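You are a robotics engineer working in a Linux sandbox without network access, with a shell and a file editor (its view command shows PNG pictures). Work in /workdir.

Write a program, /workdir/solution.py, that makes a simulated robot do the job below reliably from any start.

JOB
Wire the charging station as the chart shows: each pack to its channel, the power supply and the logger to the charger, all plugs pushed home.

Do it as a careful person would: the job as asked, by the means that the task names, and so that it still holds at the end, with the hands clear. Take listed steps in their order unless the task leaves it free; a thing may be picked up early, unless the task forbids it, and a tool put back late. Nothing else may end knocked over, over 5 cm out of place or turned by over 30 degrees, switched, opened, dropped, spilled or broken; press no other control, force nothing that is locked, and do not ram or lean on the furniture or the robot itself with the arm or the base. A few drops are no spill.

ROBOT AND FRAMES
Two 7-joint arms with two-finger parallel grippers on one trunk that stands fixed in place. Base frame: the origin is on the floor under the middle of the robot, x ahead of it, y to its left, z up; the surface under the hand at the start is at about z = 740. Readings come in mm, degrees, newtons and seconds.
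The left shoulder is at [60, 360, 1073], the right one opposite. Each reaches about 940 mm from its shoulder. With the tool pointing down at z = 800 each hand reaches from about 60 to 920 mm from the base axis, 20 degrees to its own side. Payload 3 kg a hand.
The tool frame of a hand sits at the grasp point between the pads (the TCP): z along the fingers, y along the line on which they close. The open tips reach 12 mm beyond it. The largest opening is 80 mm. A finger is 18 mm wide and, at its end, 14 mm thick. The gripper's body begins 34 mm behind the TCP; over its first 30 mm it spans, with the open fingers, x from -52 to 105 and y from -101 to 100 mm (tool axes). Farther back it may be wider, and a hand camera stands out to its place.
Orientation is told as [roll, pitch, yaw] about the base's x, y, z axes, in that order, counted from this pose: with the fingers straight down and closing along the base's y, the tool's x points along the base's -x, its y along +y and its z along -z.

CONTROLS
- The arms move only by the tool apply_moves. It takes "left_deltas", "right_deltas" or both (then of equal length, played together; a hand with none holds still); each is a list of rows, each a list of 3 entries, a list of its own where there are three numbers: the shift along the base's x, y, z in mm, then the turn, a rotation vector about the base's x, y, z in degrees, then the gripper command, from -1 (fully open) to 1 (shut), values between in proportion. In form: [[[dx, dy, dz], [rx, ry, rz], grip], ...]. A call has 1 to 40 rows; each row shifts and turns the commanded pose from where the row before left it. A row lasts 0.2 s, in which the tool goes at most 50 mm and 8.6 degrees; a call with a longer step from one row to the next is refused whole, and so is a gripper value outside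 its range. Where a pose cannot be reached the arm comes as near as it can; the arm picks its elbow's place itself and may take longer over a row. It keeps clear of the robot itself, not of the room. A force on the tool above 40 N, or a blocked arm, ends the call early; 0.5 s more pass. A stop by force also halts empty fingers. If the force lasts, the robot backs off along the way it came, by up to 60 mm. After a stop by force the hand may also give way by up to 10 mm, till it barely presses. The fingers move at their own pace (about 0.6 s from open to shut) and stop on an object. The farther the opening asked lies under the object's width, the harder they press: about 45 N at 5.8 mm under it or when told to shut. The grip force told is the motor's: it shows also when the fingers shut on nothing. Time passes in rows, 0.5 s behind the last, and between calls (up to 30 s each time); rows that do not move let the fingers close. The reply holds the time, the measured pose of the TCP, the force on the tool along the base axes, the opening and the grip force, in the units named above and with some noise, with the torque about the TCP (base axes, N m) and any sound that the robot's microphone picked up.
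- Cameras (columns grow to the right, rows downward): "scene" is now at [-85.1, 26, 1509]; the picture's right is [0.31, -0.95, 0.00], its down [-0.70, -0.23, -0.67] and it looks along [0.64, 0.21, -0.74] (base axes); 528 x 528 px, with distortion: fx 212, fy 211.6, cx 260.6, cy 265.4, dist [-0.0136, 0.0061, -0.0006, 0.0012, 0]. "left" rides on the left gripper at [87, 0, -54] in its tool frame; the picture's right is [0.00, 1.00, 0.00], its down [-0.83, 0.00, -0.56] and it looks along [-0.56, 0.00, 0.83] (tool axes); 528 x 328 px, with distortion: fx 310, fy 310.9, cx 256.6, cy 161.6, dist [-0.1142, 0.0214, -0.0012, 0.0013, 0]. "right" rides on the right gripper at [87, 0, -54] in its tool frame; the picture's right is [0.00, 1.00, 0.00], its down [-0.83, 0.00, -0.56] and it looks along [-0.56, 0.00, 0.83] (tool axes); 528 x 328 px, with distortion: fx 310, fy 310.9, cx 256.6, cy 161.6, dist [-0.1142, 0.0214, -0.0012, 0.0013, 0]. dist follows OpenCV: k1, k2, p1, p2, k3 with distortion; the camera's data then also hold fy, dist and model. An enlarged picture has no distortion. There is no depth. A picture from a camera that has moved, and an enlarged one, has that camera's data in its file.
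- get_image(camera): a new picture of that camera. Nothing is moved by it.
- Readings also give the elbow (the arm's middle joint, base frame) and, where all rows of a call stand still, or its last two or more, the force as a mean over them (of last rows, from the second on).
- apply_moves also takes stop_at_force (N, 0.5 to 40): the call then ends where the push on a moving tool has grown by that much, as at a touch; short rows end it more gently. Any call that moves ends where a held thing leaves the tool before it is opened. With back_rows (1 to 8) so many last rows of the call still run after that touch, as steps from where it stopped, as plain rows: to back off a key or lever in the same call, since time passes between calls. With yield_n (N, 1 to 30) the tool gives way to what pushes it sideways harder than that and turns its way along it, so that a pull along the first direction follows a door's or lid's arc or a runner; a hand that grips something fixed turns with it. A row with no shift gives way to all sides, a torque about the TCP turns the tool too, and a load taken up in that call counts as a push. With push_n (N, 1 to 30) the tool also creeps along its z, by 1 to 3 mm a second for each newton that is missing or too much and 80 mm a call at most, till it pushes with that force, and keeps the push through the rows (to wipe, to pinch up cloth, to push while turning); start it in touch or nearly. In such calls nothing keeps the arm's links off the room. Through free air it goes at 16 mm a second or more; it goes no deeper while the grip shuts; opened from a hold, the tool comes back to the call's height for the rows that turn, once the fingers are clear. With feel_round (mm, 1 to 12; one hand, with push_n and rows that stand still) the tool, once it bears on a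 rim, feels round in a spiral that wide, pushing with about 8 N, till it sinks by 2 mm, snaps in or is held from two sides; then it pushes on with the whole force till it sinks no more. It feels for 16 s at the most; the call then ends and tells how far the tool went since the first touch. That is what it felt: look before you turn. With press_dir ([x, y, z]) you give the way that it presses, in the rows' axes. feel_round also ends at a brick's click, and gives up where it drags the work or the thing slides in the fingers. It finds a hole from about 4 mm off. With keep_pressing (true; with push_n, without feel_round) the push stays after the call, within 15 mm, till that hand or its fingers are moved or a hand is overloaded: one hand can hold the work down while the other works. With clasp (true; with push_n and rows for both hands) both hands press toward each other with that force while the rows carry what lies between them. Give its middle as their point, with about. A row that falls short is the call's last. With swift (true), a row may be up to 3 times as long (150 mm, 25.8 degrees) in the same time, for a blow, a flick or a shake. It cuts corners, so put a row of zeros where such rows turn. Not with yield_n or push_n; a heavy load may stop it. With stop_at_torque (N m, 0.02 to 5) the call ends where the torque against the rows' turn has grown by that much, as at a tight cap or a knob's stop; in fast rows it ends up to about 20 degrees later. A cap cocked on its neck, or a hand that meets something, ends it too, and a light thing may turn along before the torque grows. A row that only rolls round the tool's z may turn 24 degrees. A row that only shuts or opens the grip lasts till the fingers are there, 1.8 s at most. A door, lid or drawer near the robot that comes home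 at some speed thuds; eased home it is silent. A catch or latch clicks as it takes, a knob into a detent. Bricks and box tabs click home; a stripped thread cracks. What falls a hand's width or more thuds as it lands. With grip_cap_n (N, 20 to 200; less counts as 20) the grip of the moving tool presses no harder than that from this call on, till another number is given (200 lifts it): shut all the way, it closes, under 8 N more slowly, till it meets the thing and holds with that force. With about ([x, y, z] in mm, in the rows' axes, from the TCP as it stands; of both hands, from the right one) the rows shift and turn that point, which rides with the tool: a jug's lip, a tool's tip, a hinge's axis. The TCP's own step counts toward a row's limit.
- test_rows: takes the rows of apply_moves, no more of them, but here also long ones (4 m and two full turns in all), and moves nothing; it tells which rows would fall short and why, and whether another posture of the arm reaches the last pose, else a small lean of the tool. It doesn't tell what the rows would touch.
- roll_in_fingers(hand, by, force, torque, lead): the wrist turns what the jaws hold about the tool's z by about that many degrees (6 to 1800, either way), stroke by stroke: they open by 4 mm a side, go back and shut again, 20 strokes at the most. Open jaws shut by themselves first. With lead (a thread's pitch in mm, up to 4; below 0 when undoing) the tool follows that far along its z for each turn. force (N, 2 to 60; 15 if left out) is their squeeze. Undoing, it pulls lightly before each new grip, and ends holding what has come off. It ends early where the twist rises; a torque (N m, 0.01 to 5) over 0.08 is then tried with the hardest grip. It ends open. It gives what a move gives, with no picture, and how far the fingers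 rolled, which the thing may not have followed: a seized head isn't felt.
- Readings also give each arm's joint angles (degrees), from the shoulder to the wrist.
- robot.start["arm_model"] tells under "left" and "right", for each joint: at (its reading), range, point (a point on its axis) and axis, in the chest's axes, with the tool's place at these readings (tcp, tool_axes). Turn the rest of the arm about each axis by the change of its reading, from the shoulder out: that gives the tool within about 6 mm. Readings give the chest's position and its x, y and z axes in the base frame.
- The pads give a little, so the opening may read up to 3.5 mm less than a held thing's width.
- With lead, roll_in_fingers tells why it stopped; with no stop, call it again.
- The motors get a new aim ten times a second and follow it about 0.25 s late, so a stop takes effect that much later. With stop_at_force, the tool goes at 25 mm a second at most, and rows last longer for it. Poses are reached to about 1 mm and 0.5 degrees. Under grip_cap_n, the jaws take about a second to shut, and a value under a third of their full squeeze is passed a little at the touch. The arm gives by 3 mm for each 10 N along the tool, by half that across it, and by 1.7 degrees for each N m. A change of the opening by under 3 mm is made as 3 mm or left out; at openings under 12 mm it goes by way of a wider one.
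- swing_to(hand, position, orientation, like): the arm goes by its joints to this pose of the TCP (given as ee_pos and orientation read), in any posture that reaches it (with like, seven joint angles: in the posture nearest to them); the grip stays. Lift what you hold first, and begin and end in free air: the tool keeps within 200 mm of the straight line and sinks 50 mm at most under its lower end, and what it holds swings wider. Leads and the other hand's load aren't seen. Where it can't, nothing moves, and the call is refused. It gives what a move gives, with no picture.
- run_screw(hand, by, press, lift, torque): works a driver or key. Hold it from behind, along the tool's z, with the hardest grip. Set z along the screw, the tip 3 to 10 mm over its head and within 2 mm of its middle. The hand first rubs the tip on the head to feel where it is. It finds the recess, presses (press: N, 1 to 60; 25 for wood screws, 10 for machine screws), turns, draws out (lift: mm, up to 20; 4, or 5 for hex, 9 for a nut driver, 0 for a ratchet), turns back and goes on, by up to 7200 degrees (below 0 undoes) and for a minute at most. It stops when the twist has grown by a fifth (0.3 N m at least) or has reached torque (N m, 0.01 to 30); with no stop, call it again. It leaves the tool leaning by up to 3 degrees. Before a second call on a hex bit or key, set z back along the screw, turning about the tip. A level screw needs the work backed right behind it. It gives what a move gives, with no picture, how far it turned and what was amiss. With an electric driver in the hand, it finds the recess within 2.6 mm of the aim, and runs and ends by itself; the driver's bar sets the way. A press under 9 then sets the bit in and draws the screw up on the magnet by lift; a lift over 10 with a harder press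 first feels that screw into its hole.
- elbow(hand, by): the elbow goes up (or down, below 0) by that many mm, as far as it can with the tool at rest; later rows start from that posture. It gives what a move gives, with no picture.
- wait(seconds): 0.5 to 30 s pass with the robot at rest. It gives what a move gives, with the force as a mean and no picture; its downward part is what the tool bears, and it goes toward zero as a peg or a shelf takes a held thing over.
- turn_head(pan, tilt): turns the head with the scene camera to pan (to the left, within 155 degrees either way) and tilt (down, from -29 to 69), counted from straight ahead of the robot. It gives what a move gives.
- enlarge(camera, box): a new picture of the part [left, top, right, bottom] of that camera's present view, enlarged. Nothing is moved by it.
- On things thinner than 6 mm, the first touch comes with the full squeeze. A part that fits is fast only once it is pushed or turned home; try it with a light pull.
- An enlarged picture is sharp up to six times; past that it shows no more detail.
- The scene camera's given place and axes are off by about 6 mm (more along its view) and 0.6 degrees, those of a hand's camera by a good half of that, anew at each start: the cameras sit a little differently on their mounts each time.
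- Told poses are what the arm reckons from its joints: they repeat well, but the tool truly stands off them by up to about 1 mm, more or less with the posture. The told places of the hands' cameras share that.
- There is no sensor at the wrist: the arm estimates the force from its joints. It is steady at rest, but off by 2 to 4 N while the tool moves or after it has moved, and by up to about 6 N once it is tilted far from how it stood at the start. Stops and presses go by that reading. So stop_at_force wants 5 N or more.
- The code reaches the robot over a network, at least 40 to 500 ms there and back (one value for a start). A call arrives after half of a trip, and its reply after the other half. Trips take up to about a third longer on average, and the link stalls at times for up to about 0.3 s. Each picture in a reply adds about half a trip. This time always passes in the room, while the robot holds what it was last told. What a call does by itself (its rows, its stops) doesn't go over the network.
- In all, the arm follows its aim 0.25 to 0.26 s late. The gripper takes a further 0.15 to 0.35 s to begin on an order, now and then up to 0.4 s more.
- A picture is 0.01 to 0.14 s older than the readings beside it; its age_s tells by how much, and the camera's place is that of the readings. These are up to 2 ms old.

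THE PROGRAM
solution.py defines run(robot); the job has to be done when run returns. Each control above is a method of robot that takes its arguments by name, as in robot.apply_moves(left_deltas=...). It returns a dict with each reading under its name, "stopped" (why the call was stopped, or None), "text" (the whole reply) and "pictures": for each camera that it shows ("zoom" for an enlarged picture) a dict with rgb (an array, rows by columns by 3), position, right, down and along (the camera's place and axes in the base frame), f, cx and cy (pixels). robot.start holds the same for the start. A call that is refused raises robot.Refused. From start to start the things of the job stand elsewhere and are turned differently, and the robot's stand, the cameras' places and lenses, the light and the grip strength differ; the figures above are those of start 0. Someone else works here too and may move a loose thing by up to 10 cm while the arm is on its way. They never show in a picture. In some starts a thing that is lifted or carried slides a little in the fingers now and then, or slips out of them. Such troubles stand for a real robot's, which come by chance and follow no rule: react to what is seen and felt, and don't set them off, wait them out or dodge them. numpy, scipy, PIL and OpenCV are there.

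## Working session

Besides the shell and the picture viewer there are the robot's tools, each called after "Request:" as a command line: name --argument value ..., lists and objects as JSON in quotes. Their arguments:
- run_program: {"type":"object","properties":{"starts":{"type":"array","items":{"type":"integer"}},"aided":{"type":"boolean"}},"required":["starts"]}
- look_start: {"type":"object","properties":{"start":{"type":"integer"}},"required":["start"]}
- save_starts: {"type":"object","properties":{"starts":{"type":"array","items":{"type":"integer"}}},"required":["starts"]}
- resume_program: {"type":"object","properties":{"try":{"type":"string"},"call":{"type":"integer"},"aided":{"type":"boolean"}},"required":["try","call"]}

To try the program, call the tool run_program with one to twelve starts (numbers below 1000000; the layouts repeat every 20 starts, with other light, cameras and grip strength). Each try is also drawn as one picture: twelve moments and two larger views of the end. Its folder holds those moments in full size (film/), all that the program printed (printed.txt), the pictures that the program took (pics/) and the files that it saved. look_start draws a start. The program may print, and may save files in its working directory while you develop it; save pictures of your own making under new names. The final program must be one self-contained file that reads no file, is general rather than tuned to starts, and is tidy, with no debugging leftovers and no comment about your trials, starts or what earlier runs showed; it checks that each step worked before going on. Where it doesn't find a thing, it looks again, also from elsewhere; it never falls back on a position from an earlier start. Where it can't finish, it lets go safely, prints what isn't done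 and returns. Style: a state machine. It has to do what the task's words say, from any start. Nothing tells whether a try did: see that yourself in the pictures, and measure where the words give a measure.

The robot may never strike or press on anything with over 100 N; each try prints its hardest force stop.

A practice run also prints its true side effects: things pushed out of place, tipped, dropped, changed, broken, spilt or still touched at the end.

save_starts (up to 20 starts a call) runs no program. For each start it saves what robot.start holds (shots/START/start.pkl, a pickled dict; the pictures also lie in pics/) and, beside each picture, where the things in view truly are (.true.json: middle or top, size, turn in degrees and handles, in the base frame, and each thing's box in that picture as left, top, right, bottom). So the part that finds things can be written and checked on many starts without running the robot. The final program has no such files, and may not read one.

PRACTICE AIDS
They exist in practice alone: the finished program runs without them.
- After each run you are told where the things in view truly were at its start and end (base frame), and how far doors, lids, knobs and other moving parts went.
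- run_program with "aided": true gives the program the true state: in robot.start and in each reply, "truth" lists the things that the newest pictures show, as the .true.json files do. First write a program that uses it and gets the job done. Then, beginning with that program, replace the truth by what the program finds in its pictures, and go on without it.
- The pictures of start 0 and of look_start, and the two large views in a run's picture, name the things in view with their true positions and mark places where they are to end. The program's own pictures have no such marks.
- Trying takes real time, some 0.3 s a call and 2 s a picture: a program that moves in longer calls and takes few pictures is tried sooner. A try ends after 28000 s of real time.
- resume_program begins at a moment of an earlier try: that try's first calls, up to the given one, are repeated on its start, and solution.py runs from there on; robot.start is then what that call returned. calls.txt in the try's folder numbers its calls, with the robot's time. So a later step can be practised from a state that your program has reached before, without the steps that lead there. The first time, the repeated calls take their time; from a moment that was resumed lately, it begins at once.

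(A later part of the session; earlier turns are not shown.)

View /workdir/tmp/m.png

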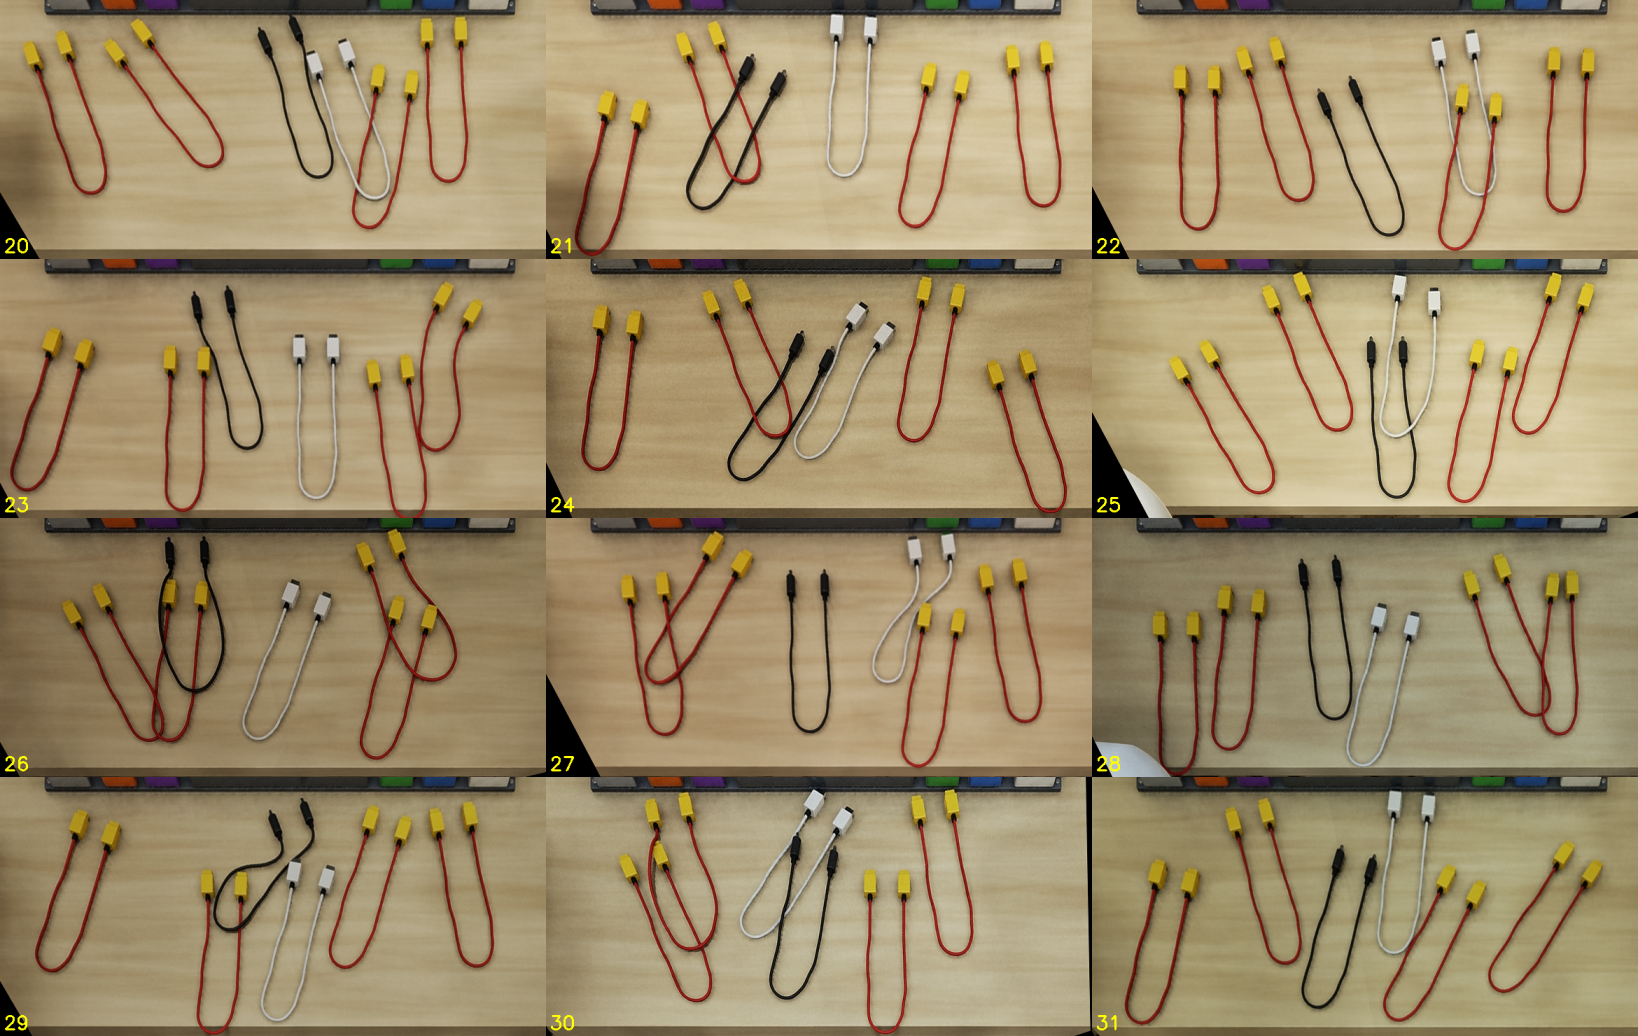

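```bash
cd /workdir; ls; cat build.sh; wc -l src/*.py; ls tries 2>/dev/null | tail
```

```text
ba0.py
ba1.py
build.sh
dev.py
dump.py
exp_head.py
footer.py
geo.py
m1.py
m2.py
old
pics
replay.py
runs
shots
show.py
solution.py
src
start0
stats.py
t1.py
t10.py
t11.py
t12.py
t13.py
t13b.py
t14.py
t15.py
t16.py
t2.py
t3.py
t4.py
t5.py
t6.py
t7.py
t8.py
t9.py
tmp
tools_m.py
x_relay.py
#!/bin/bash
# build.sh dev|final [extra]
cd /workdir
if [ "$1" = final ]; then cat src/*.py > solution.py; else cat src/*.py footer.py $2 > solution.py; fi
python3 -c "import ast;ast.parse(open('solution.py').read())" && wc -l solution.py
  202 src/a_geometry.py
  128 src/b_station.py
  299 src/c_leads.py
  238 src/d_model.py
  432 src/e_plan.py
  120 src/f_robot.py
  463 src/g_job.py
 1882 total
```

```bash
cd /workdir; cat src/a_geometry.py src/b_station.py
```

```text
"""Wire the charging station as its chart shows.

All planning is done in the station's frame: the origin lies on the table under
the middle of the row of sockets, x runs into the sockets, y to the left, z up.
Lengths are in mm, angles in degrees.
"""
import copy
import enum
import functools
import itertools

import cv2
import numpy as np
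from scipy import ndimage
from scipy.optimize import least_squares
from scipy.spatial.transform import Rotation

# --------------------------------------------------------------------------
# Shapes of the equipment
# --------------------------------------------------------------------------
TABLE_Z = 740.0
SOCKET_Z = 32.0
SOCKET_Y = np.array([295, 225, 165, 100, 60, 20, -20, -60, -100, -165, -225, -295.0])
SOCKET_KIND = ['black', 'yellow', 'yellow', 'black', 'yellow', 'yellow',
               'yellow', 'yellow', 'white', 'yellow', 'yellow', 'white']
SOCKET_NAMES = ['the power supply', 'the outer left pack', 'the inner left pack', 'DC IN', 'channel 1', 'channel 2',
                'channel 3', 'channel 4', 'LOG', 'the inner right pack', 'the outer right pack', 'the logger']
SUPPLY, DC_IN, LOG, LOGGER = 0, 3, 8, 11
PACKS = (1, 2, 9, 10)
CHANNELS = (4, 5, 6, 7)
PACK_HUES = {'orange': 22, 'green': 125, 'blue': 215, 'purple': 272}
HOLE = {'yellow': (15.0, 7.9), 'white': (13.4, 5.7), 'black': (6.6, 6.6)}
# Blocks of the station: front x, middle y, half width, top z.
STATION_BLOCKS = ([(-6, 0, 331, 8), (0, 0, 124, 76)]
                  + [(0, SOCKET_Y[k], 22, 55) for k in PACKS]
                  + [(0, SOCKET_Y[k], 27, 64) for k in (SUPPLY, LOGGER)])
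TABLE_FRONT, TABLE_LEFT = -335.0, 398.0
# Along a plug from its middle: rear of the body, shoulder, tip; then its width.
PLUG_SIZE = {'yellow': (-17.0, 9.0, 17.0, 17.0), 'white': (-17.5, 8.5, 17.5, 17.0), 'black': (-18.0, 8.0, 18.0, 12.0)}
LEAST_OUTLINE = {'yellow': 25, 'white': 15, 'black': 5}
PLUG_HEIGHT, RELIEF = 12.0, 7.0
CORD_COLOUR = {'yellow': 'red', 'white': 'white', 'black': 'black'}
CORD_RADIUS, CORD_LENGTH = 2.0, 403.0
CHART_CORNERS = ((180, 330, 100), (180, -330, 330))

# A hand's frame sits at its grasp point: x ahead, y along the closing line, z up the fingers.
PAD_CORNER = (-9.0, 9.1, -9.45)
FINGER_TIP, FINGER = 12.0, 14.0    # reach beyond the grasp point, thickness
SHOULDER = {'left': np.array([60, 360, 1073.0]), 'right': np.array([60, -360, 1073.0])}
PARKING = {'left': (460, 570, 1030), 'right': (440, -420, 1030)}
TILT = 15.0
CARRY_Z, HOVER_Z = 62.0, 76.0
CLEAR_Z = 145.0    # a cord that clings to a finger has slipped off at this height
SWEEP_Z = 13.3     # fingertips at this height pass over a plug that lies flat
MOST_TRIES = 30


# --------------------------------------------------------------------------
# Geometry
# --------------------------------------------------------------------------
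def turn(yaw=0.0, pitch=0.0, roll=0.0):
    """Rotation by roll about x, then pitch about y, then yaw about z."""
    a, b, c = np.radians([yaw, pitch, roll])
    ca, sa, cb, sb, cc, sc = np.cos(a), np.sin(a), np.cos(b), np.sin(b), np.cos(c), np.sin(c)
    return np.array([[ca * cb, ca * sb * sc - sa * cc, ca * sb * cc + sa * sc],
                     [sa * cb, sa * sb * sc + ca * cc, sa * sb * cc - ca * sc],
                     [-sb, cb * sc, cb * cc]])


def wrap(angle):
    return (angle + 180) % 360 - 180


def norm(v):
    return np.linalg.norm(v, axis=-1)


def grid(*axes):
    return np.array(list(itertools.product(*axes)), float)


def ramp(x, zero, one):
    return np.clip((x - zero) / (one - zero), 0, 1)


def crossings(first, second):
    """For each step of one path: 1 or -1 where it crosses another path, by the side that it comes from."""
    def cross(u, v):
        return u[..., 0] * v[..., 1] - u[..., 1] * v[..., 0]

    a, b = np.diff(first, axis=0)[:, None], np.diff(second, axis=0)
    offset, area = second[:-1] - first[:-1, None], cross(a, b) + 1e-12
    s, t = cross(offset, b) / area, cross(offset, a) / area
    return (np.sign(area) * ((s >= 0) & (s < 1) & (t >= 0) & (t < 1))).sum(1)


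class Pose:
    """Place and axes of one frame in another."""

    def __init__(self, pos, axes):
        self.pos, self.axes = np.array(pos, float), axes

    def __call__(self, points):
        return np.asarray(points, float) @ self.axes.T + self.pos

    def __matmul__(self, other):
        return Pose(self(other.pos), self.axes @ other.axes)

    def inverse(self):
        return Pose(-self.pos @ self.axes, self.axes.T)

    def shifted(self, shift):
        return Pose(self.pos + shift, self.axes)

    @property
    def yaw(self):
        return np.degrees(np.arctan2(self.axes[1, 0], self.axes[0, 0]))

    @property
    def pitch(self):
        return -np.degrees(np.arcsin(np.clip(self.axes[2, 0], -1, 1)))


def small_pose(x):
    return Pose(x[:3], Rotation.from_rotvec(np.radians(x[3:6])).as_matrix())


def level_pose(x):
    return Pose(x[:3], turn(x[3]))


def socket_place(k):
    return np.array([0.0, SOCKET_Y[k], SOCKET_Z])


def seated_pose(k):
    return Pose(socket_place(k) - [PLUG_SIZE[SOCKET_KIND[k]][1], 0, 0], np.eye(3))


def sample(image, uv):
    """Values of an image at pixel places; 0 outside it."""
    uv = np.asarray(uv)
    return ndimage.map_coordinates(image, [uv[..., 1], uv[..., 0]], order=1, cval=0.0)


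class View:
    """A picture with the pose and lens of its camera."""

    def __init__(self, picture):
        self.rgb = picture['rgb']
        u, _, vt = np.linalg.svd(np.array([picture[k] for k in ('right', 'down', 'along')], float).T)
        self.camera = Pose(picture['position'], u @ vt)
        self.f = np.array([picture['f'], picture.get('fy', picture['f'])], float)
        self.centre = np.array([picture['cx'], picture['cy']], float)
        self.dist = picture.get('dist', [0.0] * 5)

    def seen_from(self, frame, mount=None):
        """The same view told in another frame, with a correction of the camera's mount."""
        view = copy.copy(self)
        view.camera = frame.inverse() @ (self.camera @ mount if mount else self.camera)
        return view

    def project(self, points):
        c = (np.asarray(points, float) - self.camera.pos) @ self.camera.axes
        depth = np.maximum(c[..., 2], 1e-3)
        x, y = np.clip(c[..., 0] / depth, -3, 3), np.clip(c[..., 1] / depth, -3, 3)
        k1, k2, p1, p2, k3 = self.dist
        r = x * x + y * y
        gain = 1 + r * (k1 + r * (k2 + r * k3))
        return self.centre + self.f * np.stack([x * gain + 2 * p1 * x * y + p2 * (r + 2 * x * x),
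                                                y * gain + p1 * (r + 2 * y * y) + 2 * p2 * x * y], -1)

    def margin(self, points):
        """Pixels from the picture's border, below 0 outside it."""
        uv = self.project(points)
        return np.minimum(uv, np.array(self.rgb.shape[1::-1]) - 1 - uv).min(-1)

    def colours(self, points):
        uv = self.project(points).astype(np.float32)
        return cv2.remap(self.rgb, uv[..., 0], uv[..., 1], cv2.INTER_CUBIC).astype(np.float32)

    def box(self, points):
        uv = self.project(points)
        size = self.rgb.shape[1::-1]
        return [int(x) for x in (*np.clip(uv.min(0), 0, size), *np.clip(uv.max(0) + 1, 0, size))]

    def box_round(self, point, radius):
        half = radius * self.f[0] / ((point - self.camera.pos) @ self.camera.axes[:, 2])
        uv, size = self.project(point), self.rgb.shape[1::-1]
        return [int(x) for x in (*np.clip(uv - half, 0, size), *np.clip(uv + half, 0, size))]


def plane_points(origin, across, down, across_range, down_range, step):
    a, b = np.meshgrid(np.arange(*across_range, step), np.arange(*down_range, step))
    return np.asarray(origin, float) + a[..., None] * np.array(across) + b[..., None] * np.array(down)


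def sub_pixel(profile, i):
    a, b, c = profile[i - 1:i + 2]
    return i + 0.5 * (a - c) / min(a - 2 * b + c, -1e-9)


# --------------------------------------------------------------------------
# Seeing the station and its chart
# --------------------------------------------------------------------------
def pack_colours(rgb):
    """How much each pixel has of each pack colour."""
    hsv = cv2.cvtColor((np.asarray(rgb, np.float32) + 4) / 259, cv2.COLOR_RGB2HSV)
    strong = ramp(hsv[..., 1], 0.3, 0.55)
    return [strong * ramp(abs(wrap(hsv[..., 0] - hue)), *((19, 11) if name == 'orange' else (36, 22)))
            for name, hue in PACK_HUES.items()]


def pack_scores(view, places):
    """Match of each pack's front with each colour, for station places (x, y, yaw)."""
    face = grid([0], [-16, 0, 16], [-14, 13])
    spots = np.vstack([face, grid([0], [-15, 15], [0]), grid([0], [-4, 0, 4], [0]), grid([-8], [-14, 0, 14], [-31])])
    weights = np.r_[[1 / 8] * 8, [-0.4 / 3] * 6]
    local = spots + np.array([socket_place(k) for k in PACKS])[:, None]
    cos, sin = (f(np.radians(places[:, 2]))[:, None, None] for f in (np.cos, np.sin))
    uv = view.project(np.stack([places[:, 0, None, None] + cos * local[..., 0] - sin * local[..., 1],
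                                places[:, 1, None, None] + sin * local[..., 0] + cos * local[..., 1],
                                TABLE_Z + local[..., 2] + 0 * cos], -1))
    return np.stack([sample(colour, uv) @ weights for colour in pack_colours(view.rgb)], -1)


def search_station(view, places, steps):
    """Best of the given station places, refined; with the score of each pack and colour."""
    for step in (*steps, None):
        scores = np.concatenate([pack_scores(view, part) for part in np.array_split(places, len(places) // 8000 + 1)])
        total = np.max([scores[:, range(4), order].sum(1) for order in itertools.permutations(range(4))], 0)
        best = total.argmax()
        if step is None:
            x, y, yaw = places[best]
            return level_pose([x, y, TABLE_Z, yaw]), scores[best]
        places = places[best] + grid(*[np.arange(-4, 5)] * 3) * step


def find_socket(view, k, reach):
    """Pixel place of a socket's middle, sought within reach of where it should be."""
    width, height = HOLE[SOCKET_KIND[k]]
    place = socket_place(k)
    blur = max(0.35, 0.9 * norm(place - view.camera.pos) / view.f[0])
    step = blur / 2.5
    half = np.array([width, height]) / 2 + 0.3 + 3 * blur
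    n = (half / step).astype(int)
    a, b = np.meshgrid(*(np.arange(-m, m + 1) * step for m in n))
    outside = np.hypot(a, b) - width / 2 if width == height else np.maximum(abs(a) - width / 2, abs(b) - height / 2)
    rim, hole = (np.exp(-((outside - at) / blur) ** 2) for at in (blur - 0.05, -blur - 0.35))
    points = plane_points(place, [0, 1, 0], [0, 0, 1], *((-h - reach, h + reach) for h in half), step)
    if view.margin(points[::len(points) - 1, ::points.shape[1] - 1]).min() < 0:
        return None
    match = cv2.matchTemplate(np.log(view.colours(points).max(2) + 8) + np.log(view.colours(points).min(2) + 8),
                              (rim / rim.sum() - hole / hole.sum()).astype(np.float32), cv2.TM_CCORR)
    j, i = np.unravel_index(match.argmax(), match.shape)
    if match[j, i] < 0.7 or not (0 < i < match.shape[1] - 1 and 0 < j < match.shape[0] - 1):
        return None
    return view.project(points[n[1], n[0]] + step * np.array([0, sub_pixel(match[j], i), sub_pixel(match[:, i], j)]))


def find_pad(view, side, opening):
    """The rear outer corner of a finger's pad: its point in the hand's frame and its pixel, or None."""
    corner = np.array([PAD_CORNER[0], side * (opening / 2 + PAD_CORNER[1]), PAD_CORNER[2]])
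    points = plane_points(corner, [0, side, 0], [0, 0, -1], (-14, 11), (-17, 10), 0.1)
    grey = cv2.GaussianBlur(np.maximum(view.colours(points), 0).mean(2), (0, 0), 2)
    pattern = np.zeros((100, 70), np.float32)
    pattern[:80, :50], pattern[:80, 50:], pattern[80:, :50] = -1 / 4000, 0.5 / 1600, 0.5 / 1000
    match = cv2.matchTemplate(np.log(grey + 5), pattern, cv2.TM_CCORR)
    j, i = np.add(np.unravel_index(match.argmax(), match.shape), (80, 50))
    edges = (np.diff(grey[j - 80:j - 20, i - 15:i + 15].mean(0)), np.diff(grey[j - 15:j + 15, i - 50:i - 10].mean(1)))
    if match.max() < 0.8 or any(edge.argmax() in (0, len(edge) - 1) for edge in edges):
        return None
    across, down = (0.1 * (sub_pixel(edge, edge.argmax()) - 14.5) for edge in edges)
    return corner, view.project(points[j, i] + [0, side * across, -down])


def fit_station(views, frame, spread, pads=(), reaches=(8, 3)):
    """Fit the station's frame and the camera's mount to the sockets (and finger pads) in view.

    spread: how far the mount may be off (mm, degrees). pads: (view, hand pose, point, pixel).
    Returns the frame, the mount and the sightings (view, socket, pixel) that agree with them.
    """
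    def misses(x, sightings):
        station, mount = level_pose(x[6:]), small_pose(x)
        marks = [(view.seen_from(station, mount), socket_place(k), uv) for view, k, uv in sightings]
        marks += [(view.seen_from(hand, mount), point, uv) for view, hand, point, uv in pads]
        return np.array([(view.project(point) - uv) * norm(point - view.camera.pos) / view.f
                         for view, point, uv in marks]).reshape(-1, 2)

    def residuals(x, sightings):
        return np.r_[misses(x, sightings).ravel() / noise, x[:3] / spread[0], x[3:6] / spread[1], (x[8] - TABLE_Z) / 3]

    noise = 0.07 * spread[0]
    x = np.r_[np.zeros(6), frame.pos, frame.yaw]
    for reach in reaches:
        sightings = [(view, k, find_socket(view.seen_from(level_pose(x[6:]), small_pose(x)), k, reach))
                     for view in views for k in range(len(SOCKET_Y))]
        sightings = [s for s in sightings if s[2] is not None]
        x = least_squares(residuals, x, loss='soft_l1', args=(sightings,)).x
        x = least_squares(residuals, x, loss='cauchy', args=(sightings,)).x
    agree = [s for s, miss in zip(sightings, norm(misses(x, sightings))) if miss < 5 * noise]
    return level_pose(x[6:]), small_pose(x), agree


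def read_chart(view):
    """Pack colours in the order of the channels that their drawn wires run to, or None."""
    (x, left, low), (_, right, high) = CHART_CORNERS
    rgb = view.colours(plane_points([x, left, high], [0, -1, 0], [0, 0, -1], (0, left - right), (0, high - low), 1.0))
    rgb = np.maximum(rgb, 0)
    paper = np.median(rgb[rgb.min(2) > np.percentile(rgb.min(2), 75)], 0)
    rgb = np.minimum(rgb / paper, 1.3) * 190
    legs = {}
    for name, colour in zip(PACK_HUES, pack_colours(rgb)):
        mask = ((colour > 0.2) & (rgb.max(2) - rgb.min(2) > 35)).astype(np.uint8)
        parts, count = ndimage.label(cv2.dilate(mask, np.ones((7, 11), np.uint8)))
        if count == 0:
            return None
        drawing = (parts == 1 + np.argmax(ndimage.sum(mask, parts, range(1, count + 1)))) & (mask > 0)
        heights = drawing.sum(0)
        columns = np.nonzero(heights > 14)[0]
        if len(columns) < 10:
            return None
        far = columns[abs(columns - np.median(columns)) > 35]
        if len(far) == 0 or np.ptp(far) > 14:
            return None
        legs[name] = np.median(far)
    gaps = np.diff(sorted(legs.values()))
    return sorted(legs, key=legs.get) if gaps.min() > 0.6 * gaps.max() else None
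```

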